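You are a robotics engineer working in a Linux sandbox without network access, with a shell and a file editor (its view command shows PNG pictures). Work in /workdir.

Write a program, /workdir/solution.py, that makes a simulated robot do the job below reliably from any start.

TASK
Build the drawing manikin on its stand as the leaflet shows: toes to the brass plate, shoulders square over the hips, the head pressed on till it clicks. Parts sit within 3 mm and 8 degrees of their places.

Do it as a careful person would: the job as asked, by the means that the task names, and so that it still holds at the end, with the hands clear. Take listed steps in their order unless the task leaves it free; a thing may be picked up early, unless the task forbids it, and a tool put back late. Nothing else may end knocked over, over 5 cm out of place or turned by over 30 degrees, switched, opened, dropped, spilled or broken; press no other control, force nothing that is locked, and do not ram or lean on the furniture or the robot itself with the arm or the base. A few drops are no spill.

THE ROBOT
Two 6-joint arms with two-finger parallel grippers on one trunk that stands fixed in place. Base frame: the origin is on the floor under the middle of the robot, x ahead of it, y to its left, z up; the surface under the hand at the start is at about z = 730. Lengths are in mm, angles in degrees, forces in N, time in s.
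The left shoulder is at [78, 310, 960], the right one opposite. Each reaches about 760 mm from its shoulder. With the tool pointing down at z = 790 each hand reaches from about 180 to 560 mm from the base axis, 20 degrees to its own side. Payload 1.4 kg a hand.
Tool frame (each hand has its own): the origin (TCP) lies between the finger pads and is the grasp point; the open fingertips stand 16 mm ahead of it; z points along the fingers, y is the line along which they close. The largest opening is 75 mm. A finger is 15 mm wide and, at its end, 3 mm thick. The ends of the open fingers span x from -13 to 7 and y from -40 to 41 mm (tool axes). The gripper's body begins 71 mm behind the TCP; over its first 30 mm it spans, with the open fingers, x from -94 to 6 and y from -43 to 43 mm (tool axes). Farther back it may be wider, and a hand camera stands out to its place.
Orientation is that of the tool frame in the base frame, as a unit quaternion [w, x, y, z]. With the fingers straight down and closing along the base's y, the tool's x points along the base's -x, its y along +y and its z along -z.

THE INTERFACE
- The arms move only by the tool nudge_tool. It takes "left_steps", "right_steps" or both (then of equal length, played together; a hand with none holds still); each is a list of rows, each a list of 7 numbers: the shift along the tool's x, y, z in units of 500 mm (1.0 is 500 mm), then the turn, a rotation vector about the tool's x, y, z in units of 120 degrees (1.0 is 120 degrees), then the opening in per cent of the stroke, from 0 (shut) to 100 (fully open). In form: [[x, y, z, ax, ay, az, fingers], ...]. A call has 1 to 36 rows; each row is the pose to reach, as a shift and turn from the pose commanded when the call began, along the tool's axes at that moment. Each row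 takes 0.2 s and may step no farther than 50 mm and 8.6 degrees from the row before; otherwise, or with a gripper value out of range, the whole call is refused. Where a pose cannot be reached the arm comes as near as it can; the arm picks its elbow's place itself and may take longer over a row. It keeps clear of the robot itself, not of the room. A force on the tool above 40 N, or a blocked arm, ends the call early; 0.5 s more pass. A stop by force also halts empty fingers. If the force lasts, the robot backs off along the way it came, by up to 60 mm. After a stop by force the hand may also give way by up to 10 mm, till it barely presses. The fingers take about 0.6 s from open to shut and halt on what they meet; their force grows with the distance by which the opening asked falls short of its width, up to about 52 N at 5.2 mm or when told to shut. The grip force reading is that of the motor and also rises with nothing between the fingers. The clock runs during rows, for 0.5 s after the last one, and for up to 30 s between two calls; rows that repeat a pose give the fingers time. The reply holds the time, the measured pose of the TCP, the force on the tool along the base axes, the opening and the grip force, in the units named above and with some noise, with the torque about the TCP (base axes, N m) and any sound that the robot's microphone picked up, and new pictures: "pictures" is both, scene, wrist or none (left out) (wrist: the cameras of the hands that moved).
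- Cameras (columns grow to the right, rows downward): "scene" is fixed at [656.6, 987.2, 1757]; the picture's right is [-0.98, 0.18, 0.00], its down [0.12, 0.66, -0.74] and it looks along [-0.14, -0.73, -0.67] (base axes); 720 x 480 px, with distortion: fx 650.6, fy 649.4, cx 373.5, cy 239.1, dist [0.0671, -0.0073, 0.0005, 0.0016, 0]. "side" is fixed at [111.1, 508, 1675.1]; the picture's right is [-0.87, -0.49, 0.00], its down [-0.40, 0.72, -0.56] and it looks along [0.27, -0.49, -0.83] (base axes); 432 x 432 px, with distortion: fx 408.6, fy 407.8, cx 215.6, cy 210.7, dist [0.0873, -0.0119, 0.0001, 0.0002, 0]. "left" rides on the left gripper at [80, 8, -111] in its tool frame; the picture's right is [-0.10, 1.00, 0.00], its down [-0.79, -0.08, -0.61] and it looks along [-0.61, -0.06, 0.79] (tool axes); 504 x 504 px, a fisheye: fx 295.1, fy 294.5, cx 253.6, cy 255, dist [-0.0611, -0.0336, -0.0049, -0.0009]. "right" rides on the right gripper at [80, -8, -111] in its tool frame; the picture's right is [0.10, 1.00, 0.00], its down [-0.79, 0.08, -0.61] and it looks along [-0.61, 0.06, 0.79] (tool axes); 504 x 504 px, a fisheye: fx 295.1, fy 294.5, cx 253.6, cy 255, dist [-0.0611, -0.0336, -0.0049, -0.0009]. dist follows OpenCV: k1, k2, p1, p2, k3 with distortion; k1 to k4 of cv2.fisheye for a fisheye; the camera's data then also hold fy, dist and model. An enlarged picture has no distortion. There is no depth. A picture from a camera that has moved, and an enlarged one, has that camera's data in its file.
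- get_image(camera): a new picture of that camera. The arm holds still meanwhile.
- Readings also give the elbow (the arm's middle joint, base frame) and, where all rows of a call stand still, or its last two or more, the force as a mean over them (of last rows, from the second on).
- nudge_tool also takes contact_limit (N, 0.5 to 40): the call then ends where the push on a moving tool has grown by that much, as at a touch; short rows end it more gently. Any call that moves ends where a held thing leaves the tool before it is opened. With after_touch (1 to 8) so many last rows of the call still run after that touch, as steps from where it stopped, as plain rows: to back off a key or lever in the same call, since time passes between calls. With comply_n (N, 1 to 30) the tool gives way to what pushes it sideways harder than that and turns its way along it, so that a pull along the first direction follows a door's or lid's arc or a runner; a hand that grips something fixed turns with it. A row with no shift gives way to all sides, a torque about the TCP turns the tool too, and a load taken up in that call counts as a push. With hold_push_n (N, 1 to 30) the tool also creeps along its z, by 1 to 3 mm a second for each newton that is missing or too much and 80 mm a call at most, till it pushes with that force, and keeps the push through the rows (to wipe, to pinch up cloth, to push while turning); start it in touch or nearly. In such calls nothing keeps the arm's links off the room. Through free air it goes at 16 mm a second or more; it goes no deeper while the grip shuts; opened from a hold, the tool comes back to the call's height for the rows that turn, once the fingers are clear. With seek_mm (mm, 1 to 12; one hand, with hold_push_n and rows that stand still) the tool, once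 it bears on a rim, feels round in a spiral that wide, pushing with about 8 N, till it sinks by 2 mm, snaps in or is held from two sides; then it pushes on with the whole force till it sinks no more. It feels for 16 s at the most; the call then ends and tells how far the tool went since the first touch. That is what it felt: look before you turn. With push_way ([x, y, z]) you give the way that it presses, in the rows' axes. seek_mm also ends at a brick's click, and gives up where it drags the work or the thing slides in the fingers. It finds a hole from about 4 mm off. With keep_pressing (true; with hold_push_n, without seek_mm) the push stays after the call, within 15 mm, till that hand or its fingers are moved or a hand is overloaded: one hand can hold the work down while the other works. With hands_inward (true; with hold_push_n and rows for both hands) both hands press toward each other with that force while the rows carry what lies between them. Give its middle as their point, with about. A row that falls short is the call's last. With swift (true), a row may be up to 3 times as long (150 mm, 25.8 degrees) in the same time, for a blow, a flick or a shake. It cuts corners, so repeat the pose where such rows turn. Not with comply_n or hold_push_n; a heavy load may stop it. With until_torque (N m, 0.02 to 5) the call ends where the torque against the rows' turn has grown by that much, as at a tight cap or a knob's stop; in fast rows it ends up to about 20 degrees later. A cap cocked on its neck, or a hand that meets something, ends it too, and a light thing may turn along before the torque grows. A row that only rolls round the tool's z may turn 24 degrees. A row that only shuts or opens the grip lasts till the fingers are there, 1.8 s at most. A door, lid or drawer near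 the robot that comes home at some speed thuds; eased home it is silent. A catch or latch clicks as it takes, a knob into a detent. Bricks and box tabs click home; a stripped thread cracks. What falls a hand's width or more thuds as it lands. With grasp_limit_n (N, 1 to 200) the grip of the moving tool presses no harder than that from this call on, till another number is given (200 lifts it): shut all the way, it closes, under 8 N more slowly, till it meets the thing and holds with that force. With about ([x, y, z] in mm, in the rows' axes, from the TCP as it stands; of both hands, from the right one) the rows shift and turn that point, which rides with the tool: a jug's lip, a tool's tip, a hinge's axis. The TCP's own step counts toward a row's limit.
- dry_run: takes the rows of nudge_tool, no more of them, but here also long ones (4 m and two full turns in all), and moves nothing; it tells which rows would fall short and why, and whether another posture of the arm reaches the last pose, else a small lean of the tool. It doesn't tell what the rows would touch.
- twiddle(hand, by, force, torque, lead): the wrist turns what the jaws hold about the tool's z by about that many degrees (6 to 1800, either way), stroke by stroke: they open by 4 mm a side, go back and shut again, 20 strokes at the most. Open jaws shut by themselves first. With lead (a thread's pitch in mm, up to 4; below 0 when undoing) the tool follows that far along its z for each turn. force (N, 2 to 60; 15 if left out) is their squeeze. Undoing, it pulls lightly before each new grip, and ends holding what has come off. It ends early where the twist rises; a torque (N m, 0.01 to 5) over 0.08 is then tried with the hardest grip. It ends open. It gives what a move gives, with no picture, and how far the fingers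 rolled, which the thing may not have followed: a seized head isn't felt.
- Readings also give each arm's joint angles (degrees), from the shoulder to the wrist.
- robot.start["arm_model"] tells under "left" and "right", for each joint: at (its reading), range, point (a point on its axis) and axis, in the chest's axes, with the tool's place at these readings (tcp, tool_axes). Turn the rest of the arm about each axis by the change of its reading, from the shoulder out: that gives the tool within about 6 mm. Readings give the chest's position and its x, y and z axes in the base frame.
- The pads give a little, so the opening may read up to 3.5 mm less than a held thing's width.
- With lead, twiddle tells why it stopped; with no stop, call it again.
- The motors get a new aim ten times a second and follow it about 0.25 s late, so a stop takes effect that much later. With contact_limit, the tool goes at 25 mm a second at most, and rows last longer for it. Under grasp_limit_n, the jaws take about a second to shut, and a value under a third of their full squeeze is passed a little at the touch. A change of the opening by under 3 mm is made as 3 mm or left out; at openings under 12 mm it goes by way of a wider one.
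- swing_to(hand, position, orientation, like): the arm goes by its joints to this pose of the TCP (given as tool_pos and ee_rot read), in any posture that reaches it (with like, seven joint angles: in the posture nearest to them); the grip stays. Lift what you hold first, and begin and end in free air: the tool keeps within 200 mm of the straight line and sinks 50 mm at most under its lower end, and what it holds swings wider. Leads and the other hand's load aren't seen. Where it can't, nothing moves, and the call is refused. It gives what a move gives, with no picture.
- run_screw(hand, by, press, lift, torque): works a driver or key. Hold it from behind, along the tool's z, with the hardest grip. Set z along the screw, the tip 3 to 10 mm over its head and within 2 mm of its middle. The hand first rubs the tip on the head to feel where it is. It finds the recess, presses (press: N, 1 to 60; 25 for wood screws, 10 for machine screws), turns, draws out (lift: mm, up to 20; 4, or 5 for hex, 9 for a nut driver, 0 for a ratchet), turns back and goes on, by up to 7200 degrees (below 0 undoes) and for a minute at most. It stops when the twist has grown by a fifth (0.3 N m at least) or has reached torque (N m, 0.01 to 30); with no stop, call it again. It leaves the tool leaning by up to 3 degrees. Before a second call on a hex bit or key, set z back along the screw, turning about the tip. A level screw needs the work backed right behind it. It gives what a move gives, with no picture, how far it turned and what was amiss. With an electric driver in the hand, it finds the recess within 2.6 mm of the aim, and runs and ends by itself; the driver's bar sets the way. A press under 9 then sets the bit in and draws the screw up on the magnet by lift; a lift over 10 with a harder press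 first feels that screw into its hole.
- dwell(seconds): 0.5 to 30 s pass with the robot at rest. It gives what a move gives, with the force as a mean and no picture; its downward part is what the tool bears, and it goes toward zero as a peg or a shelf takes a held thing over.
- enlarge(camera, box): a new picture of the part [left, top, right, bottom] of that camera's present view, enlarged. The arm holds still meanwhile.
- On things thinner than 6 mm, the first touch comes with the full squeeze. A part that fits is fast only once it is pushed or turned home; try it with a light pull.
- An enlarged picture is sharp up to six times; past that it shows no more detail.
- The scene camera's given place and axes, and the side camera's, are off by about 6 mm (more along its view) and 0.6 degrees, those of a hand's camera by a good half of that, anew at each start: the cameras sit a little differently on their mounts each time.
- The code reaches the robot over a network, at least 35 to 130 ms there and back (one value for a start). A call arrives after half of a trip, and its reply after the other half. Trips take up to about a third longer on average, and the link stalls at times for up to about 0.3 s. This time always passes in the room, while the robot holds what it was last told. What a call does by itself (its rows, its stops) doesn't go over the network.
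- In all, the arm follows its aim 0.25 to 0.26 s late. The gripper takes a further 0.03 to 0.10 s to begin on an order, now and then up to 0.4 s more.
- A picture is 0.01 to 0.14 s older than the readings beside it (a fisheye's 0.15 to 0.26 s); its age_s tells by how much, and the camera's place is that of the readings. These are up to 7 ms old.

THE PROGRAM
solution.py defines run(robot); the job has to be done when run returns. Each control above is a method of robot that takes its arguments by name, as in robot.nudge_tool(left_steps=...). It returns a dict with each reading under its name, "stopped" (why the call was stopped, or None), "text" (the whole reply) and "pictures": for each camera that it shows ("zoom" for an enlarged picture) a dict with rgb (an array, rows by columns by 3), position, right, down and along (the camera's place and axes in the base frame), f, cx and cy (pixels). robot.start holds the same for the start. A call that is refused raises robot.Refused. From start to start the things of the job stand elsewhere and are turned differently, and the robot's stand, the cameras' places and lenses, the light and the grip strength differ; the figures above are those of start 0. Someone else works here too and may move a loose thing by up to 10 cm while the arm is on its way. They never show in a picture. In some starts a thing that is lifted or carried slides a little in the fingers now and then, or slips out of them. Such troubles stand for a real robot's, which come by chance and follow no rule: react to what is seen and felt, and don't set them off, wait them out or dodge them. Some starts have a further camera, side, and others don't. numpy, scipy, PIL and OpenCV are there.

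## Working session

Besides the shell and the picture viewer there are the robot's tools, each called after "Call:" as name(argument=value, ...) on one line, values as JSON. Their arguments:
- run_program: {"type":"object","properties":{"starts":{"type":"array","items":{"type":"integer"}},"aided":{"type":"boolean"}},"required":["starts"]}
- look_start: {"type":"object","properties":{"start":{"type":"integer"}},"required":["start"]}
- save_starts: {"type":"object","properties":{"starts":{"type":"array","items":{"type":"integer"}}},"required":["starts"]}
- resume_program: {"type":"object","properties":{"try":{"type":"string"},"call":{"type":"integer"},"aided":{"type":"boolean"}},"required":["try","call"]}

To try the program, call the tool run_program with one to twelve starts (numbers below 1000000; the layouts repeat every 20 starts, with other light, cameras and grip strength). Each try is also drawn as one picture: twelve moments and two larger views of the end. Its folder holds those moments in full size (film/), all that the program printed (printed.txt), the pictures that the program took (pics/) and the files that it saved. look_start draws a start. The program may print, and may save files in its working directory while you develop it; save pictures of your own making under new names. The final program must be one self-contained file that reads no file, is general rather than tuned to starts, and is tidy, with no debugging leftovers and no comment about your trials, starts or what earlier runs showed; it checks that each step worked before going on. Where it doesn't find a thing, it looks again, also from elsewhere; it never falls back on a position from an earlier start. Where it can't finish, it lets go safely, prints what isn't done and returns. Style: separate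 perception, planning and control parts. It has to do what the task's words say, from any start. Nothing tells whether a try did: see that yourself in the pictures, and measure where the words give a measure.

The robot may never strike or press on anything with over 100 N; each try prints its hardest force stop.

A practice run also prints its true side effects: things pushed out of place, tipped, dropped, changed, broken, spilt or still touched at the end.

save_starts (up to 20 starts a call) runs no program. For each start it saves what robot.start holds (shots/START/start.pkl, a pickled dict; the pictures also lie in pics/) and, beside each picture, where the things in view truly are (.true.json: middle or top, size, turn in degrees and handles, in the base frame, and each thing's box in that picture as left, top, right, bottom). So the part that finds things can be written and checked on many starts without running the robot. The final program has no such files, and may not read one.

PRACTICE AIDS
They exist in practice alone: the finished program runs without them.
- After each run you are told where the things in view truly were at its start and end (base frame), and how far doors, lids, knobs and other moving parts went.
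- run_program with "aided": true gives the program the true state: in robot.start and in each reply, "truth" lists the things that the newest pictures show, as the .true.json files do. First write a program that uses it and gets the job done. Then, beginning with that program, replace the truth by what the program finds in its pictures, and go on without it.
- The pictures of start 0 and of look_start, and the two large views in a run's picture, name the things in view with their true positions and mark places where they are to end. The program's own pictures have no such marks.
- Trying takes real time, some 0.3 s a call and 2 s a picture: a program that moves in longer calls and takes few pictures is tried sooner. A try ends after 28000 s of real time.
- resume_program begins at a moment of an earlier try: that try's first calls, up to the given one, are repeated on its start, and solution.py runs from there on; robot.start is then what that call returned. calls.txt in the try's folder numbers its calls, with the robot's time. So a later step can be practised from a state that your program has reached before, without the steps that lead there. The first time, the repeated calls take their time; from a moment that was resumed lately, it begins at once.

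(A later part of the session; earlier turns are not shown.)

Call:
run_program(starts=[31,32,33,34,35,36,37,38,39,40,41,42])

```text
start 31: the program ran to its end; ended at 3923 s after 1331 calls; force stops 0; side effects: none; picture: runs/035_start31/film.png
truly, at the start (base frame, mm): manikin shin middle [544.0, 136.0, 792.0], turned -90.0 degrees; manikin thigh middle [555.0, 199.0, 788.0], turned -90.0 degrees; manikin upper arm middle [455.0, 136.0, 776.0], turned -90.0 degrees; manikin forearm middle [455.0, 201.0, 770.0], turned -90.0 degrees; manikin hand middle [455.0, 266.0, 764.0], turned -90.0 degrees; manikin shin middle [544.0, -94.0, 792.0], turned -90.0 degrees; manikin thigh middle [555.0, -157.0, 788.0], turned -90.0 degrees; manikin upper arm middle [455.0, -94.0, 776.0], turned -90.0 degrees; manikin forearm middle [455.0, -159.0, 770.0], turned -90.0 degrees; manikin hand middle [455.0, -224.0, 764.0], turned -90.0 degrees; manikin hips middle [555.0, 276.0, 777.0], turned -90.0 degrees; manikin waist middle [373.0, 171.0, 751.0], turned -90.0 degrees; manikin chest middle [555.0, -264.0, 785.0], turned -90.0 degrees; manikin head middle [373.0, -129.0, 764.0], turned 180.0 degrees; rinsing cup middle [375.0, 441.0, 763.0], turned -90.0 degrees; clamp knob middle [365.0, 536.0, 750.0], turned 180.0 degrees
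truly, at the end (base frame, mm): manikin shin middle [509.0, 39.0, 814.0], turned -88.0 degrees; manikin thigh middle [520.0, 39.0, 896.0], turned -117.0 degrees; manikin upper arm middle [520.0, 82.0, 1071.0], turned -91.0 degrees; manikin forearm middle [520.0, 108.0, 1112.0], turned -75.0 degrees; manikin hand middle [520.0, 128.0, 1141.0], turned -94.0 degrees; manikin shin middle [509.0, 3.0, 814.0], turned -88.0 degrees; manikin thigh middle [520.0, 3.0, 896.0], turned -23.0 degrees; manikin upper arm middle [520.0, -40.0, 1071.0], turned -90.0 degrees; manikin forearm middle [520.0, -66.0, 1112.0], turned -109.0 degrees; manikin hand middle [520.0, -86.0, 1142.0], turned -91.0 degrees; manikin hips middle [520.0, 21.0, 963.0], turned -90.0 degrees; manikin waist middle [520.0, 21.0, 973.0], turned -105.0 degrees; manikin chest middle [520.0, 21.0, 1025.0], turned -90.0 degrees; manikin head middle [520.0, 21.0, 1076.0], turned -135.0 degrees; rinsing cup middle [375.0, 441.0, 763.0], turned -90.0 degrees; canvas clamp middle [487.0, 481.0, 753.0], turned -90.0 degrees
The manikin is built.

start 32: the program ran to its end; ended at 3975 s after 1338 calls; force stops 0; side effects: none; picture: runs/035_start32/film.png
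truly, at the start (base frame, mm): manikin shin middle [544.0, 136.0, 792.0], turned -90.0 degrees; manikin thigh middle [555.0, 199.0, 788.0], turned -90.0 degrees; manikin upper arm middle [455.0, 136.0, 776.0], turned -90.0 degrees; manikin forearm middle [455.0, 201.0, 770.0], turned -90.0 degrees; manikin hand middle [455.0, 266.0, 764.0], turned -90.0 degrees; manikin shin middle [544.0, -94.0, 792.0], turned -90.0 degrees; manikin thigh middle [555.0, -157.0, 788.0], turned -90.0 degrees; manikin upper arm middle [455.0, -94.0, 776.0], turned -90.0 degrees; manikin forearm middle [455.0, -159.0, 770.0], turned -90.0 degrees; manikin hand middle [455.0, -224.0, 764.0], turned -90.0 degrees; manikin hips middle [555.0, 276.0, 777.0], turned -90.0 degrees; manikin waist middle [373.0, 171.0, 751.0], turned -90.0 degrees; manikin chest middle [555.0, -264.0, 785.0], turned -90.0 degrees; manikin head middle [373.0, -129.0, 764.0], turned 180.0 degrees; rinsing cup middle [375.0, 441.0, 763.0], turned -90.0 degrees; clamp knob middle [365.0, 536.0, 750.0], turned 180.0 degrees
truly, at the end (base frame, mm): manikin shin middle [509.0, 39.0, 814.0], turned -90.0 degrees; manikin thigh middle [520.0, 39.0, 896.0], turned -122.0 degrees; manikin upper arm middle [520.0, 82.0, 1071.0], turned -90.0 degrees; manikin forearm middle [520.0, 108.0, 1112.0], turned -75.0 degrees; manikin hand middle [520.0, 128.0, 1141.0], turned -94.0 degrees; manikin shin middle [509.0, 3.0, 814.0], turned -90.0 degrees; manikin thigh middle [520.0, 3.0, 896.0], turned -29.0 degrees; manikin upper arm middle [520.0, -40.0, 1071.0], turned -91.0 degrees; manikin forearm middle [520.0, -67.0, 1112.0], turned -126.0 degrees; manikin hand middle [520.0, -87.0, 1142.0], turned -89.0 degrees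; manikin hips middle [520.0, 21.0, 963.0], turned -90.0 degrees; manikin waist middle [520.0, 21.0, 973.0], turned -104.0 degrees; manikin chest middle [520.0, 21.0, 1025.0], turned -90.0 degrees; manikin head middle [520.0, 21.0, 1076.0], turned 166.0 degrees; rinsing cup middle [375.0, 441.0, 763.0], turned -90.0 degrees; canvas clamp middle [487.0, 481.0, 753.0], turned -90.0 degrees
The manikin is built.

start 33: the program ran to its end; ended at 5319 s after 1598 calls; force stops 0; side effects: none; picture: runs/035_start33/film.png
truly, at the start (base frame, mm): manikin shin middle [544.0, 136.0, 792.0], turned -90.0 degrees; manikin thigh middle [555.0, 199.0, 788.0], turned -90.0 degrees; manikin upper arm middle [455.0, 136.0, 776.0], turned -90.0 degrees; manikin forearm middle [455.0, 201.0, 770.0], turned -90.0 degrees; manikin hand middle [455.0, 266.0, 764.0], turned -90.0 degrees; manikin shin middle [544.0, -94.0, 792.0], turned -90.0 degrees; manikin thigh middle [555.0, -157.0, 788.0], turned -90.0 degrees; manikin upper arm middle [455.0, -94.0, 776.0], turned -90.0 degrees; manikin forearm middle [455.0, -159.0, 770.0], turned -90.0 degrees; manikin hand middle [455.0, -224.0, 764.0], turned -90.0 degrees; manikin hips middle [555.0, 276.0, 777.0], turned -90.0 degrees; manikin waist middle [373.0, 171.0, 751.0], turned -90.0 degrees; manikin chest middle [555.0, -264.0, 785.0], turned -90.0 degrees; manikin head middle [373.0, -129.0, 764.0], turned 180.0 degrees; rinsing cup middle [375.0, 441.0, 763.0], turned -90.0 degrees; clamp knob middle [365.0, 536.0, 750.0], turned 180.0 degrees
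truly, at the end (base frame, mm): manikin shin middle [510.0, 39.0, 814.0], turned -90.0 degrees; manikin thigh middle [520.0, 40.0, 896.0], turned -120.0 degrees; manikin upper arm middle [520.0, 83.0, 1071.0], turned -96.0 degrees; manikin forearm middle [520.0, 109.0, 1112.0], turned -76.0 degrees; manikin hand middle [519.0, 129.0, 1141.0], turned -94.0 degrees; manikin shin middle [510.0, 3.0, 814.0], turned -89.0 degrees; manikin thigh middle [520.0, 3.0, 896.0], turned -15.0 degrees; manikin upper arm middle [520.0, -40.0, 1071.0], turned -89.0 degrees; manikin forearm middle [519.0, -66.0, 1112.0], turned -108.0 degrees; manikin hand middle [519.0, -85.0, 1142.0], turned -87.0 degrees; manikin hips middle [520.0, 22.0, 963.0], turned -90.0 degrees; manikin waist middle [520.0, 22.0, 973.0], turned -113.0 degrees; manikin chest middle [520.0, 22.0, 1025.0], turned -90.0 degrees; manikin head middle [520.0, 22.0, 1076.0], turned -136.0 degrees; rinsing cup middle [375.0, 441.0, 763.0], turned -90.0 degrees; canvas clamp middle [487.0, 481.0, 753.0], turned -90.0 degrees
The manikin is built.

start 34: the program ran to its end; ended at 4777 s after 1501 calls; force stops 0; side effects: none; picture: runs/035_start34/film.png
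truly, at the start (base frame, mm): manikin shin middle [544.0, 136.0, 792.0], turned -90.0 degrees; manikin thigh middle [555.0, 199.0, 788.0], turned -90.0 degrees; manikin upper arm middle [455.0, 136.0, 776.0], turned -90.0 degrees; manikin forearm middle [455.0, 201.0, 770.0], turned -90.0 degrees; manikin hand middle [455.0, 266.0, 764.0], turned -90.0 degrees; manikin shin middle [544.0, -94.0, 792.0], turned -90.0 degrees; manikin thigh middle [555.0, -157.0, 788.0], turned -90.0 degrees; manikin upper arm middle [455.0, -94.0, 776.0], turned -90.0 degrees; manikin forearm middle [455.0, -159.0, 770.0], turned -90.0 degrees; manikin hand middle [455.0, -224.0, 764.0], turned -90.0 degrees; manikin hips middle [555.0, 276.0, 777.0], turned -90.0 degrees; manikin waist middle [373.0, 171.0, 751.0], turned -90.0 degrees; manikin chest middle [555.0, -264.0, 785.0], turned -90.0 degrees; manikin head middle [373.0, -129.0, 764.0], turned 180.0 degrees; rinsing cup middle [375.0, 441.0, 763.0], turned -90.0 degrees; clamp knob middle [365.0, 536.0, 750.0], turned 180.0 degrees
truly, at the end (base frame, mm): manikin shin middle [509.0, 39.0, 814.0], turned -90.0 degrees; manikin thigh middle [520.0, 39.0, 896.0], turned -119.0 degrees; manikin upper arm middle [521.0, 82.0, 1071.0], turned -95.0 degrees; manikin forearm middle [521.0, 108.0, 1112.0], turned -76.0 degrees; manikin hand middle [520.0, 128.0, 1141.0], turned -93.0 degrees; manikin shin middle [509.0, 3.0, 814.0], turned -90.0 degrees; manikin thigh middle [520.0, 3.0, 896.0], turned -29.0 degrees; manikin upper arm middle [519.0, -40.0, 1071.0], turned -88.0 degrees; manikin forearm middle [518.0, -66.0, 1112.0], turned -104.0 degrees; manikin hand middle [517.0, -86.0, 1142.0], turned -88.0 degrees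; manikin hips middle [520.0, 21.0, 963.0], turned -90.0 degrees; manikin waist middle [520.0, 21.0, 973.0], turned -113.0 degrees; manikin chest middle [520.0, 21.0, 1025.0], turned -91.0 degrees; manikin head middle [520.0, 21.0, 1076.0], turned -136.0 degrees; rinsing cup middle [375.0, 441.0, 763.0], turned -90.0 degrees; canvas clamp middle [487.0, 481.0, 753.0], turned -90.0 degrees
The manikin is built.

start 35: the program ran to its end; ended at 4208 s after 1331 calls; force stops 0; side effects: none; picture: runs/035_start35/film.png
truly, at the start (base frame, mm): manikin shin middle [544.0, 136.0, 792.0], turned -90.0 degrees; manikin thigh middle [555.0, 199.0, 788.0], turned -90.0 degrees; manikin upper arm middle [455.0, 136.0, 776.0], turned -90.0 degrees; manikin forearm middle [455.0, 201.0, 770.0], turned -90.0 degrees; manikin hand middle [455.0, 266.0, 764.0], turned -90.0 degrees; manikin shin middle [544.0, -94.0, 792.0], turned -90.0 degrees; manikin thigh middle [555.0, -157.0, 788.0], turned -90.0 degrees; manikin upper arm middle [455.0, -94.0, 776.0], turned -90.0 degrees; manikin forearm middle [455.0, -159.0, 770.0], turned -90.0 degrees; manikin hand middle [455.0, -224.0, 764.0], turned -90.0 degrees; manikin hips middle [555.0, 276.0, 777.0], turned -90.0 degrees; manikin waist middle [373.0, 171.0, 751.0], turned -90.0 degrees; manikin chest middle [555.0, -264.0, 785.0], turned -90.0 degrees; manikin head middle [373.0, -129.0, 764.0], turned 180.0 degrees; rinsing cup middle [375.0, 441.0, 763.0], turned -90.0 degrees; clamp knob middle [365.0, 536.0, 750.0], turned 180.0 degrees
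truly, at the end (base frame, mm): manikin shin middle [509.0, 39.0, 814.0], turned -89.0 degrees; manikin thigh middle [520.0, 39.0, 896.0], turned -121.0 degrees; manikin upper arm middle [521.0, 82.0, 1071.0], turned -89.0 degrees; manikin forearm middle [522.0, 108.0, 1112.0], turned -54.0 degrees; manikin hand middle [522.0, 128.0, 1142.0], turned -93.0 degrees; manikin shin middle [509.0, 3.0, 814.0], turned -91.0 degrees; manikin thigh middle [520.0, 3.0, 896.0], turned -29.0 degrees; manikin upper arm middle [519.0, -40.0, 1071.0], turned -88.0 degrees; manikin forearm middle [518.0, -66.0, 1112.0], turned -106.0 degrees; manikin hand middle [518.0, -86.0, 1142.0], turned -88.0 degrees; manikin hips middle [520.0, 21.0, 963.0], turned -90.0 degrees; manikin waist middle [520.0, 21.0, 973.0], turned -89.0 degrees; manikin chest middle [520.0, 21.0, 1025.0], turned -91.0 degrees; manikin head middle [520.0, 21.0, 1076.0], turned -136.0 degrees; rinsing cup middle [375.0, 441.0, 763.0], turned -90.0 degrees; canvas clamp middle [487.0, 481.0, 753.0], turned -90.0 degrees
The manikin is built.

start 36: the program ran to its end; ended at 4081 s after 1322 calls; force stops 0; side effects: none; picture: runs/035_start36/film.png
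truly, at the start (base frame, mm): manikin shin middle [544.0, 136.0, 792.0], turned -90.0 degrees; manikin thigh middle [555.0, 199.0, 788.0], turned -90.0 degrees; manikin upper arm middle [455.0, 136.0, 776.0], turned -90.0 degrees; manikin forearm middle [455.0, 201.0, 770.0], turned -90.0 degrees; manikin hand middle [455.0, 266.0, 764.0], turned -90.0 degrees; manikin shin middle [544.0, -94.0, 792.0], turned -90.0 degrees; manikin thigh middle [555.0, -157.0, 788.0], turned -90.0 degrees; manikin upper arm middle [455.0, -94.0, 776.0], turned -90.0 degrees; manikin forearm middle [455.0, -159.0, 770.0], turned -90.0 degrees; manikin hand middle [455.0, -224.0, 764.0], turned -90.0 degrees; manikin hips middle [555.0, 276.0, 777.0], turned -90.0 degrees; manikin waist middle [373.0, 171.0, 751.0], turned -90.0 degrees; manikin chest middle [555.0, -264.0, 785.0], turned -90.0 degrees; manikin head middle [373.0, -129.0, 764.0], turned 180.0 degrees; rinsing cup middle [375.0, 441.0, 763.0], turned -90.0 degrees; clamp knob middle [365.0, 536.0, 750.0], turned 180.0 degrees
truly, at the end (base frame, mm): manikin shin middle [509.0, 39.0, 814.0], turned -89.0 degrees; manikin thigh middle [520.0, 39.0, 896.0], turned -105.0 degrees; manikin upper arm middle [520.0, 82.0, 1071.0], turned -77.0 degrees; manikin forearm middle [520.0, 108.0, 1111.0], turned -75.0 degrees; manikin hand middle [520.0, 128.0, 1141.0], turned -87.0 degrees; manikin shin middle [509.0, 3.0, 814.0], turned -89.0 degrees; manikin thigh middle [520.0, 3.0, 896.0], turned -16.0 degrees; manikin upper arm middle [520.0, -40.0, 1071.0], turned -93.0 degrees; manikin forearm middle [520.0, -66.0, 1112.0], turned -93.0 degrees; manikin hand middle [519.0, -86.0, 1142.0], turned -89.0 degrees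; manikin hips middle [520.0, 21.0, 963.0], turned -90.0 degrees; manikin waist middle [520.0, 21.0, 973.0], turned -112.0 degrees; manikin chest middle [520.0, 21.0, 1025.0], turned -90.0 degrees; manikin head middle [520.0, 21.0, 1076.0], turned 165.0 degrees; rinsing cup middle [375.0, 441.0, 763.0], turned -90.0 degrees; canvas clamp middle [487.0, 481.0, 753.0], turned -90.0 degrees
hips: the hips is not where it was
The manikin is built.

start 37: the program ran to its end; ended at 4862 s after 1468 calls; force stops 0; side effects: none; picture: runs/035_start37/film.png
truly, at the start (base frame, mm): manikin shin middle [544.0, 136.0, 792.0], turned -90.0 degrees; manikin thigh middle [555.0, 199.0, 788.0], turned -90.0 degrees; manikin upper arm middle [455.0, 136.0, 776.0], turned -90.0 degrees; manikin forearm middle [455.0, 201.0, 770.0], turned -90.0 degrees; manikin hand middle [455.0, 266.0, 764.0], turned -90.0 degrees; manikin shin middle [544.0, -94.0, 792.0], turned -90.0 degrees; manikin thigh middle [555.0, -157.0, 788.0], turned -90.0 degrees; manikin upper arm middle [455.0, -94.0, 776.0], turned -90.0 degrees; manikin forearm middle [455.0, -159.0, 770.0], turned -90.0 degrees; manikin hand middle [455.0, -224.0, 764.0], turned -90.0 degrees; manikin hips middle [555.0, 276.0, 777.0], turned -90.0 degrees; manikin waist middle [373.0, 171.0, 751.0], turned -90.0 degrees; manikin chest middle [555.0, -264.0, 785.0], turned -90.0 degrees; manikin head middle [373.0, -129.0, 764.0], turned 180.0 degrees; rinsing cup middle [375.0, 441.0, 763.0], turned -90.0 degrees; clamp knob middle [365.0, 536.0, 750.0], turned 180.0 degrees
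truly, at the end (base frame, mm): manikin shin middle [509.0, 39.0, 814.0], turned -90.0 degrees; manikin thigh middle [520.0, 39.0, 896.0], turned -120.0 degrees; manikin upper arm middle [520.0, 82.0, 1071.0], turned -92.0 degrees; manikin forearm middle [519.0, 109.0, 1112.0], turned -74.0 degrees; manikin hand middle [519.0, 129.0, 1142.0], turned -91.0 degrees; manikin shin middle [509.0, 3.0, 814.0], turned -90.0 degrees; manikin thigh middle [520.0, 3.0, 896.0], turned -14.0 degrees; manikin upper arm middle [520.0, -40.0, 1071.0], turned -91.0 degrees; manikin forearm middle [520.0, -66.0, 1112.0], turned -109.0 degrees; manikin hand middle [521.0, -86.0, 1142.0], turned -90.0 degrees; manikin hips middle [520.0, 21.0, 963.0], turned -90.0 degrees; manikin waist middle [520.0, 21.0, 973.0], turned -105.0 degrees; manikin chest middle [520.0, 21.0, 1025.0], turned -90.0 degrees; manikin head middle [520.0, 21.0, 1076.0], turned -136.0 degrees; rinsing cup middle [375.0, 441.0, 763.0], turned -90.0 degrees; canvas clamp middle [487.0, 481.0, 753.0], turned -90.0 degrees
The manikin is built.

start 38: the program ran to its end; ended at 4588 s after 1421 calls; force stops 0; side effects: none; picture: runs/035_start38/film.png
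truly, at the start (base frame, mm): manikin shin middle [544.0, 136.0, 792.0], turned -90.0 degrees; manikin thigh middle [555.0, 199.0, 788.0], turned -90.0 degrees; manikin upper arm middle [455.0, 136.0, 776.0], turned -90.0 degrees; manikin forearm middle [455.0, 201.0, 770.0], turned -90.0 degrees; manikin hand middle [455.0, 266.0, 764.0], turned -90.0 degrees; manikin shin middle [544.0, -94.0, 792.0], turned -90.0 degrees; manikin thigh middle [555.0, -157.0, 788.0], turned -90.0 degrees; manikin upper arm middle [455.0, -94.0, 776.0], turned -90.0 degrees; manikin forearm middle [455.0, -159.0, 770.0], turned -90.0 degrees; manikin hand middle [455.0, -224.0, 764.0], turned -90.0 degrees; manikin hips middle [555.0, 276.0, 777.0], turned -90.0 degrees; manikin waist middle [373.0, 171.0, 751.0], turned -90.0 degrees; manikin chest middle [555.0, -264.0, 785.0], turned -90.0 degrees; manikin head middle [373.0, -129.0, 764.0], turned 180.0 degrees; rinsing cup middle [375.0, 441.0, 763.0], turned -90.0 degrees; clamp knob middle [365.0, 536.0, 750.0], turned 180.0 degrees
truly, at the end (base frame, mm): manikin shin middle [509.0, 39.0, 814.0], turned -91.0 degrees; manikin thigh middle [520.0, 39.0, 896.0], turned -120.0 degrees; manikin upper arm middle [519.0, 82.0, 1071.0], turned -90.0 degrees; manikin forearm middle [519.0, 108.0, 1112.0], turned -75.0 degrees; manikin hand middle [519.0, 128.0, 1141.0], turned -91.0 degrees; manikin shin middle [509.0, 3.0, 814.0], turned -90.0 degrees; manikin thigh middle [520.0, 3.0, 896.0], turned -16.0 degrees; manikin upper arm middle [520.0, -40.0, 1071.0], turned -90.0 degrees; manikin forearm middle [520.0, -66.0, 1112.0], turned -131.0 degrees; manikin hand middle [520.0, -86.0, 1142.0], turned -89.0 degrees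; manikin hips middle [520.0, 21.0, 963.0], turned -90.0 degrees; manikin waist middle [520.0, 21.0, 973.0], turned -91.0 degrees; manikin chest middle [520.0, 21.0, 1025.0], turned -89.0 degrees; manikin head middle [520.0, 21.0, 1076.0], turned 166.0 degrees; rinsing cup middle [375.0, 441.0, 763.0], turned -90.0 degrees; canvas clamp middle [487.0, 481.0, 753.0], turned -90.0 degrees
The manikin is built.

start 39: the program ran to its end; ended at 4092 s after 1479 calls; force stops 0; side effects: none; picture: runs/035_start39/film.png
truly, at the start (base frame, mm): manikin shin middle [544.0, 136.0, 792.0], turned -90.0 degrees; manikin thigh middle [555.0, 199.0, 788.0], turned -90.0 degrees; manikin upper arm middle [455.0, 136.0, 776.0], turned -90.0 degrees; manikin forearm middle [455.0, 201.0, 770.0], turned -90.0 degrees; manikin hand middle [455.0, 266.0, 764.0], turned -90.0 degrees; manikin shin middle [544.0, -94.0, 792.0], turned -90.0 degrees; manikin thigh middle [555.0, -157.0, 788.0], turned -90.0 degrees; manikin upper arm middle [455.0, -94.0, 776.0], turned -90.0 degrees; manikin forearm middle [455.0, -159.0, 770.0], turned -90.0 degrees; manikin hand middle [455.0, -224.0, 764.0], turned -90.0 degrees; manikin hips middle [555.0, 276.0, 777.0], turned -90.0 degrees; manikin waist middle [373.0, 171.0, 751.0], turned -90.0 degrees; manikin chest middle [555.0, -264.0, 785.0], turned -90.0 degrees; manikin head middle [373.0, -129.0, 764.0], turned 180.0 degrees; rinsing cup middle [375.0, 441.0, 763.0], turned -90.0 degrees; clamp knob middle [365.0, 536.0, 750.0], turned 180.0 degrees
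truly, at the end (base frame, mm): manikin shin middle [509.0, 3.0, 814.0], turned -90.0 degrees; manikin thigh middle [520.0, 39.0, 896.0], turned -118.0 degrees; manikin upper arm middle [520.0, 82.0, 1071.0], turned -88.0 degrees; manikin forearm middle [520.0, 108.0, 1112.0], turned -69.0 degrees; manikin hand middle [520.0, 128.0, 1142.0], turned -90.0 degrees; manikin shin middle [509.0, 39.0, 814.0], turned -90.0 degrees; manikin thigh middle [520.0, 3.0, 896.0], turned -28.0 degrees; manikin upper arm middle [520.0, -40.0, 1071.0], turned -102.0 degrees; manikin forearm middle [521.0, -66.0, 1112.0], turned -99.0 degrees; manikin hand middle [521.0, -86.0, 1142.0], turned -88.0 degrees; manikin hips middle [520.0, 21.0, 963.0], turned -90.0 degrees; manikin waist middle [520.0, 21.0, 973.0], turned -102.0 degrees; manikin chest middle [520.0, 21.0, 1025.0], turned -90.0 degrees; manikin head middle [520.0, 21.0, 1076.0], turned -133.0 degrees; rinsing cup middle [375.0, 441.0, 763.0], turned -90.0 degrees; canvas clamp middle [487.0, 481.0, 753.0], turned -90.0 degrees
right shin: the right shin does not go onto its pin
right shin: the right hand cannot set the shin down as it holds it
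The manikin is built.

start 40: the program ran to its end; ended at 3877 s after 1350 calls; force stops 0; side effects: none; picture: runs/035_start40/film.png
truly, at the start (base frame, mm): manikin shin middle [544.0, 136.0, 792.0], turned -90.0 degrees; manikin thigh middle [555.0, 199.0, 788.0], turned -90.0 degrees; manikin upper arm middle [455.0, 136.0, 776.0], turned -90.0 degrees; manikin forearm middle [455.0, 201.0, 770.0], turned -90.0 degrees; manikin hand middle [455.0, 266.0, 764.0], turned -90.0 degrees; manikin shin middle [544.0, -94.0, 792.0], turned -90.0 degrees; manikin thigh middle [555.0, -157.0, 788.0], turned -90.0 degrees; manikin upper arm middle [455.0, -94.0, 776.0], turned -90.0 degrees; manikin forearm middle [455.0, -159.0, 770.0], turned -90.0 degrees; manikin hand middle [455.0, -224.0, 764.0], turned -90.0 degrees; manikin hips middle [555.0, 276.0, 777.0], turned -90.0 degrees; manikin waist middle [373.0, 171.0, 751.0], turned -90.0 degrees; manikin chest middle [555.0, -264.0, 785.0], turned -90.0 degrees; manikin head middle [373.0, -129.0, 764.0], turned 180.0 degrees; rinsing cup middle [375.0, 441.0, 763.0], turned -90.0 degrees; clamp knob middle [365.0, 536.0, 750.0], turned 180.0 degrees
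truly, at the end (base frame, mm): manikin shin middle [509.0, 39.0, 814.0], turned -91.0 degrees; manikin thigh middle [520.0, 39.0, 896.0], turned -110.0 degrees; manikin upper arm middle [520.0, 82.0, 1071.0], turned -76.0 degrees; manikin forearm middle [520.0, 108.0, 1111.0], turned -73.0 degrees; manikin hand middle [521.0, 128.0, 1141.0], turned -91.0 degrees; manikin shin middle [509.0, 3.0, 814.0], turned -90.0 degrees; manikin thigh middle [520.0, 3.0, 896.0], turned -30.0 degrees; manikin upper arm middle [520.0, -40.0, 1071.0], turned -90.0 degrees; manikin forearm middle [520.0, -66.0, 1112.0], turned -102.0 degrees; manikin hand middle [520.0, -86.0, 1142.0], turned -91.0 degrees; manikin hips middle [520.0, 21.0, 963.0], turned -90.0 degrees; manikin waist middle [520.0, 21.0, 973.0], turned -103.0 degrees; manikin chest middle [520.0, 21.0, 1025.0], turned -90.0 degrees; manikin head middle [520.0, 21.0, 1076.0], turned -134.0 degrees; rinsing cup middle [375.0, 441.0, 763.0], turned -90.0 degrees; canvas clamp middle [487.0, 481.0, 753.0], turned -90.0 degrees
The manikin is built.

start 41: the program ran to its end; ended at 4687 s after 1485 calls; force stops 0; side effects: none; picture: runs/035_start41/film.png
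truly, at the start (base frame, mm): manikin shin middle [544.0, 136.0, 792.0], turned -90.0 degrees; manikin thigh middle [555.0, 199.0, 788.0], turned -90.0 degrees; manikin upper arm middle [455.0, 136.0, 776.0], turned -90.0 degrees; manikin forearm middle [455.0, 201.0, 770.0], turned -90.0 degrees; manikin hand middle [455.0, 266.0, 764.0], turned -90.0 degrees; manikin shin middle [544.0, -94.0, 792.0], turned -90.0 degrees; manikin thigh middle [555.0, -157.0, 788.0], turned -90.0 degrees; manikin upper arm middle [455.0, -94.0, 776.0], turned -90.0 degrees; manikin forearm middle [455.0, -159.0, 770.0], turned -90.0 degrees; manikin hand middle [455.0, -224.0, 764.0], turned -90.0 degrees; manikin hips middle [555.0, 276.0, 777.0], turned -90.0 degrees; manikin waist middle [373.0, 171.0, 751.0], turned -90.0 degrees; manikin chest middle [555.0, -264.0, 785.0], turned -90.0 degrees; manikin head middle [373.0, -129.0, 764.0], turned 180.0 degrees; rinsing cup middle [375.0, 441.0, 763.0], turned -90.0 degrees; clamp knob middle [365.0, 536.0, 750.0], turned 180.0 degrees
truly, at the end (base frame, mm): manikin shin middle [509.0, 39.0, 814.0], turned -90.0 degrees; manikin thigh middle [520.0, 39.0, 896.0], turned -120.0 degrees; manikin upper arm middle [521.0, 82.0, 1071.0], turned -84.0 degrees; manikin forearm middle [522.0, 108.0, 1111.0], turned -75.0 degrees; manikin hand middle [522.0, 129.0, 1141.0], turned -91.0 degrees; manikin shin middle [509.0, 3.0, 814.0], turned -90.0 degrees; manikin thigh middle [520.0, 3.0, 896.0], turned -30.0 degrees; manikin upper arm middle [519.0, -40.0, 1071.0], turned -91.0 degrees; manikin forearm middle [519.0, -66.0, 1112.0], turned -108.0 degrees; manikin hand middle [519.0, -86.0, 1142.0], turned -87.0 degrees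; manikin hips middle [520.0, 21.0, 963.0], turned -90.0 degrees; manikin waist middle [520.0, 21.0, 973.0], turned -105.0 degrees; manikin chest middle [520.0, 21.0, 1025.0], turned -91.0 degrees; manikin head middle [520.0, 21.0, 1076.0], turned -135.0 degrees; rinsing cup middle [375.0, 441.0, 763.0], turned -90.0 degrees; canvas clamp middle [487.0, 481.0, 753.0], turned -90.0 degrees
The manikin is built.

start 42: the program ran to its end; ended at 4449 s after 1403 calls; force stops 0; side effects: none; picture: runs/035_start42/film.png
truly, at the start (base frame, mm): manikin shin middle [544.0, 136.0, 792.0], turned -90.0 degrees; manikin thigh middle [555.0, 199.0, 788.0], turned -90.0 degrees; manikin upper arm middle [455.0, 136.0, 776.0], turned -90.0 degrees; manikin forearm middle [455.0, 201.0, 770.0], turned -90.0 degrees; manikin hand middle [455.0, 266.0, 764.0], turned -90.0 degrees; manikin shin middle [544.0, -94.0, 792.0], turned -90.0 degrees; manikin thigh middle [555.0, -157.0, 788.0], turned -90.0 degrees; manikin upper arm middle [455.0, -94.0, 776.0], turned -90.0 degrees; manikin forearm middle [455.0, -159.0, 770.0], turned -90.0 degrees; manikin hand middle [455.0, -224.0, 764.0], turned -90.0 degrees; manikin hips middle [555.0, 276.0, 777.0], turned -90.0 degrees; manikin waist middle [373.0, 171.0, 751.0], turned -90.0 degrees; manikin chest middle [555.0, -264.0, 785.0], turned -90.0 degrees; manikin head middle [373.0, -129.0, 764.0], turned 180.0 degrees; rinsing cup middle [375.0, 441.0, 763.0], turned -90.0 degrees; clamp knob middle [365.0, 536.0, 750.0], turned 180.0 degrees
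truly, at the end (base frame, mm): manikin shin middle [510.0, 39.0, 814.0], turned -90.0 degrees; manikin thigh middle [520.0, 39.0, 896.0], turned -122.0 degrees; manikin upper arm middle [520.0, 82.0, 1071.0], turned -88.0 degrees; manikin forearm middle [521.0, 108.0, 1112.0], turned -86.0 degrees; manikin hand middle [521.0, 128.0, 1142.0], turned -90.0 degrees; manikin shin middle [510.0, 3.0, 814.0], turned -90.0 degrees; manikin thigh middle [520.0, 3.0, 896.0], turned -27.0 degrees; manikin upper arm middle [520.0, -40.0, 1071.0], turned -91.0 degrees; manikin forearm middle [520.0, -66.0, 1112.0], turned -127.0 degrees; manikin hand middle [520.0, -86.0, 1142.0], turned -88.0 degrees; manikin hips middle [520.0, 21.0, 963.0], turned -90.0 degrees; manikin waist middle [520.0, 21.0, 973.0], turned -104.0 degrees; manikin chest middle [520.0, 21.0, 1025.0], turned -90.0 degrees; manikin head middle [520.0, 21.0, 1076.0], turned -135.0 degrees; rinsing cup middle [375.0, 441.0, 763.0], turned -90.0 degrees; canvas clamp middle [487.0, 481.0, 753.0], turned -90.0 degrees
The manikin is built.
```

```bash
cd /workdir && for s in 31 32 33 34 35 36 37 38 39 40 41 42; do echo "== $s"; grep "IDEAL" runs/035_start$s/log.txt | grep -E "IDEAL (chest|head|right hand|left hand)" | sed 's/.*IDEAL //' | cut -c1-220; done; ls runs/035_start34
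```

```text
== 31
chest [('hips', [0.1, -0.2, 0.2, 0.1, 0.2, 0.3]), ('chest', [0.1, -0.4, 0.9, 0.2, 0.2, 0.1])]
head [('hips', [0.3, 0.0, 0.1, 0.4, 0.3, 0.6]), ('chest', [0.7, -0.5, 0.9, -0.1, 0.2, 0.3]), ('head', [0.9, -0.5, 0.9, 0.4, 0.1, 0.3])]
right hand [('hips', [0.9, -0.1, -0.2, -0.2, -0.2, 0.5]), ('chest', [1.1, -0.1, 0.3, 0.2, 0.1, 0.7]), ('right h', [0.9, 3.0, 0.3, -4.5, -0.4, -0.2])]
left hand [('hips', [0.8, -0.0, -0.1, -0.3, -0.3, -1.8]), ('chest', [0.8, 0.1, 0.5, 0.1, 0.4, -0.6]), ('left ha', [0.9, -3.9, 0.4, 3.8, 0.1, -0.7])]
== 32
chest [('hips', [0.1, -0.3, -0.1, -0.2, 0.0, 0.1]), ('chest', [-0.0, -0.5, 0.4, 0.1, 0.2, 0.0])]
head [('hips', [0.2, -0.2, -0.0, 0.0, 0.4, -0.4]), ('chest', [0.5, -0.2, 0.6, 0.2, 0.2, 0.3]), ('head', [0.8, -0.3, 0.6, 0.2, -0.5, 0.3])]
right hand [('hips', [0.4, -0.6, -0.3, -0.3, -0.2, 0.8]), ('chest', [0.4, -0.6, 0.2, 0.2, -0.3, 0.7]), ('right h', [-0.2, 2.9, -0.3, -3.3, -0.2, 0.2])]
left hand [('hips', [0.3, -0.7, -0.1, -0.4, -0.1, -1.6]), ('chest', [0.4, -0.4, 0.4, -0.1, 0.0, -0.4]), ('left ha', [0.4, -3.7, 0.5, 4.0, -0.4, -0.3])]
== 33
chest [('hips', [0.4, 0.3, 0.2, 0.1, -0.2, -0.1]), ('chest', [0.2, 0.0, 0.7, 0.2, 0.2, 0.0])]
head [('hips', [0.5, 0.7, 0.1, 0.1, 0.0, 0.6]), ('chest', [0.9, 0.3, 0.8, -0.2, 0.2, -0.1]), ('head', [1.0, 0.4, 0.9, 0.2, 0.0, -0.1])]
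right hand [('hips', [0.5, 0.5, -0.0, -0.7, -0.4, 0.7]), ('chest', [0.2, 1.0, 0.6, -0.5, -0.0, -0.1]), ('right h', [0.3, 5.2, 1.0, -4.9, 0.3, -1.0])]
left hand [('hips', [0.5, 0.6, 0.1, -0.6, 0.0, 0.3]), ('chest', [0.6, 1.2, 0.6, -0.4, -0.1, -0.7]), ('left ha', [0.1, -2.0, -0.1, 3.2, -0.1, 1.3])]
== 34
chest [('hips', [0.3, -0.1, 0.3, 0.1, -0.2, -0.2]), ('chest', [-0.1, -0.4, 1.0, 0.2, 0.3, -0.1])]
head [('hips', [0.5, -0.1, 0.2, 0.3, 0.2, 0.3]), ('chest', [0.9, -0.5, 0.8, 0.0, 0.1, 0.1]), ('head', [1.0, -0.5, 0.7, 0.3, 0.4, 0.1])]
right hand [('hips', [0.6, -0.1, -0.0, -0.5, -0.3, 1.2]), ('chest', [0.6, 0.2, 0.6, 0.0, 0.1, 0.1]), ('right h', [1.4, 3.4, 0.7, -3.7, 0.5, 0.3])]
left hand [('hips', [0.7, -0.1, -0.1, -0.4, -0.1, -1.0]), ('chest', [1.0, 0.2, 0.4, 0.2, 0.0, -1.0]), ('left ha', [-0.8, -4.2, 0.6, 3.8, -1.0, -0.0])]
== 35
chest [('hips', [0.6, 0.2, -0.1, -0.3, 0.3, 0.5]), ('chest', [0.5, 0.1, 0.5, 0.1, 0.4, 0.1])]
head [('hips', [0.7, 0.4, -0.2, -0.4, 0.2, 1.3]), ('chest', [0.9, 0.5, 0.4, -0.2, 0.3, 0.2]), ('head', [1.2, 0.7, 0.3, 0.0, 0.5, 0.2])]
right hand [('hips', [1.1, 0.4, -0.4, -0.4, -0.1, 1.1]), ('chest', [1.4, 0.6, 0.1, -0.0, -0.3, -0.2]), ('right h', [1.5, 4.1, 0.2, -4.3, -0.4, -1.9])]
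left hand [('hips', [1.1, 0.4, -0.2, -0.8, 0.2, -1.2]), ('chest', [1.5, 1.0, 0.3, -0.2, 0.1, -1.2]), ('left ha', [-0.2, -2.4, -0.1, 3.6, -0.6, 1.1])]
== 36
chest [('hips', [0.5, 0.2, 0.1, -0.0, -0.1, -0.3]), ('chest', [0.4, 0.1, 0.5, 0.1, 0.1, 0.1])]
head [('hips', [0.3, 0.3, 0.1, -0.1, 0.2, -0.0]), ('chest', [0.5, 0.4, 0.6, 0.2, 0.1, 0.6]), ('head', [0.7, 0.4, 0.4, 0.2, -0.3, 0.6])]
right hand [('hips', [0.6, 0.1, -0.0, -0.4, 0.3, 0.8]), ('chest', [1.2, 0.6, 0.2, -0.2, 0.2, 1.4]), ('right h', [0.3, 4.8, 0.4, -4.2, -0.4, 0.0])]
left hand [('hips', [0.6, 0.1, 0.1, -0.2, 0.5, -1.0]), ('chest', [1.3, 0.4, 0.4, 0.0, -0.1, -0.1]), ('left ha', [0.9, -3.8, -0.0, 3.5, 0.0, 1.1])]
== 37
chest [('hips', [0.3, -0.1, 0.1, 0.2, 0.1, 0.2]), ('chest', [0.3, -0.5, 0.7, 0.3, 0.1, -0.2])]
head [('hips', [0.4, 0.3, 0.1, 0.0, 0.1, 1.1]), ('chest', [0.7, 0.0, 0.6, -0.1, 0.1, -0.2]), ('head', [0.8, -0.0, 0.6, 0.1, -0.0, -0.2])]
right hand [('hips', [0.7, 0.7, -0.3, -0.5, -0.2, 0.1]), ('chest', [0.9, 1.1, 0.1, 0.1, -0.2, 0.9]), ('right h', [-0.1, 4.3, 0.5, -3.4, -0.5, 2.2])]
left hand [('hips', [0.5, 0.9, -0.2, -0.3, -0.1, -2.1]), ('chest', [0.7, 1.0, 0.3, 0.1, -0.2, -0.4]), ('left ha', [0.9, -3.0, -0.2, 3.5, 0.3, -0.5])]
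== 38
chest [('hips', [0.6, 0.3, 0.0, 0.0, -0.1, -0.3]), ('chest', [0.6, 0.2, 0.5, 0.2, -0.1, 0.1])]
head [('hips', [0.5, 0.3, 0.0, 0.2, 0.2, -0.4]), ('chest', [0.7, 0.4, 0.6, 0.3, 0.1, 0.6]), ('head', [0.9, 0.1, 0.5, 0.3, -0.5, 0.6])]
right hand [('hips', [0.6, 0.2, -0.2, -0.2, 0.0, 0.6]), ('chest', [0.7, 0.4, 0.3, -0.0, 0.2, 1.7]), ('right h', [-0.4, 4.0, 0.2, -4.6, -0.2, 1.1])]
left hand [('hips', [0.6, 0.0, -0.1, -0.0, 0.3, -2.2]), ('chest', [0.9, 0.1, 0.4, -0.2, 0.1, 0.4]), ('left ha', [1.5, -3.5, 0.4, 4.6, 0.9, 1.2])]
== 39
chest [('hips', [0.1, -0.3, -0.0, 0.2, 0.2, 0.2]), ('chest', [0.0, -0.8, 0.5, 0.3, 0.3, 0.1])]
head [('hips', [0.3, -0.3, -0.2, 0.3, 0.0, 0.0]), ('chest', [0.6, -0.6, 0.5, 0.1, 0.1, 0.3]), ('head', [0.7, -0.7, 0.5, 0.2, 0.2, 0.3])]
right hand [('hips', [0.8, -0.4, -0.5, -0.0, -0.2, 0.0]), ('chest', [1.0, -0.4, -0.0, 0.4, -0.2, 0.5]), ('right h', [0.6, 2.5, -0.3, -3.5, -0.1, 1.4])]
left hand [('hips', [0.6, -0.3, -0.3, -0.3, -0.1, -2.0]), ('chest', [0.8, 0.1, 0.2, 0.3, 0.2, -0.3]), ('left ha', [2.0, -4.7, 0.1, 4.0, 0.5, 0.1])]
== 40
chest [('hips', [0.7, -0.2, 0.3, 0.1, 0.4, 0.2]), ('chest', [0.6, -0.5, 1.0, 0.1, 0.5, 0.2])]
head [('hips', [0.6, -0.0, 0.1, 0.3, -0.4, -0.6]), ('chest', [0.7, -0.5, 1.0, -0.1, 0.2, 0.1]), ('head', [0.8, -0.5, 1.0, 0.2, 0.3, 0.1])]
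right hand [('hips', [0.6, -0.2, -0.2, -0.2, -1.0, -0.6]), ('chest', [0.2, 0.1, 0.3, -0.1, -0.2, 0.3]), ('right h', [0.0, 4.1, 0.2, -3.8, 0.3, -1.1])]
left hand [('hips', [0.4, -0.1, 0.0, 0.0, -0.7, -2.1]), ('chest', [0.2, 0.0, 0.6, 0.0, 0.4, -1.0]), ('left ha', [0.5, -3.9, 0.6, 4.0, 0.2, -0.8])]
== 41
chest [('hips', [0.2, 0.1, 0.1, -0.4, 0.1, 0.1]), ('chest', [-0.1, -0.1, 0.7, 0.1, 0.5, 0.2])]
head [('hips', [0.4, 0.2, -0.1, -0.4, -0.2, 0.2]), ('chest', [0.4, 0.3, 0.5, 0.0, 0.2, -0.0]), ('head', [0.7, 0.3, 0.4, 0.3, 0.3, -0.0])]
right hand [('hips', [0.6, 0.1, -0.2, -0.3, -0.3, 0.4]), ('chest', [0.8, 0.4, 0.2, -0.0, -0.3, 0.8]), ('right h', [0.3, 4.1, 0.2, -3.8, -0.1, 1.1])]
left hand [('hips', [0.6, 0.1, -0.0, -0.3, -0.3, -2.3]), ('chest', [0.6, 0.4, 0.5, 0.3, -0.1, -0.6]), ('left ha', [-0.3, -3.6, 0.5, 4.7, -0.4, 1.3])]
== 42
chest [('hips', [0.3, -0.1, 0.1, -0.0, 0.0, 0.2]), ('chest', [0.1, -0.4, 0.7, 0.1, 0.2, -0.1])]
head [('hips', [0.5, 0.2, -0.0, -0.2, -0.2, 0.7]), ('chest', [0.5, 0.3, 0.6, -0.2, 0.1, -0.1]), ('head', [0.5, 0.5, 0.5, 0.1, 0.0, -0.1])]
right hand [('hips', [1.2, 0.1, -0.5, -0.4, -0.0, 0.3]), ('chest', [1.7, 0.4, -0.0, 0.1, -0.1, 0.7]), ('right h', [0.9, 3.8, 0.1, -3.6, -0.3, 0.8])]
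left hand [('hips', [1.2, 0.1, -0.5, -0.5, 0.0, -0.3]), ('chest', [1.8, 0.6, -0.0, -0.1, -0.0, -0.6]), ('left ha', [1.5, -3.1, -0.1, 4.6, -0.2, 0.7])]
W.pkl
calls.txt
d
film
film.png
log.txt
pics
printed.txt
solution.py
```

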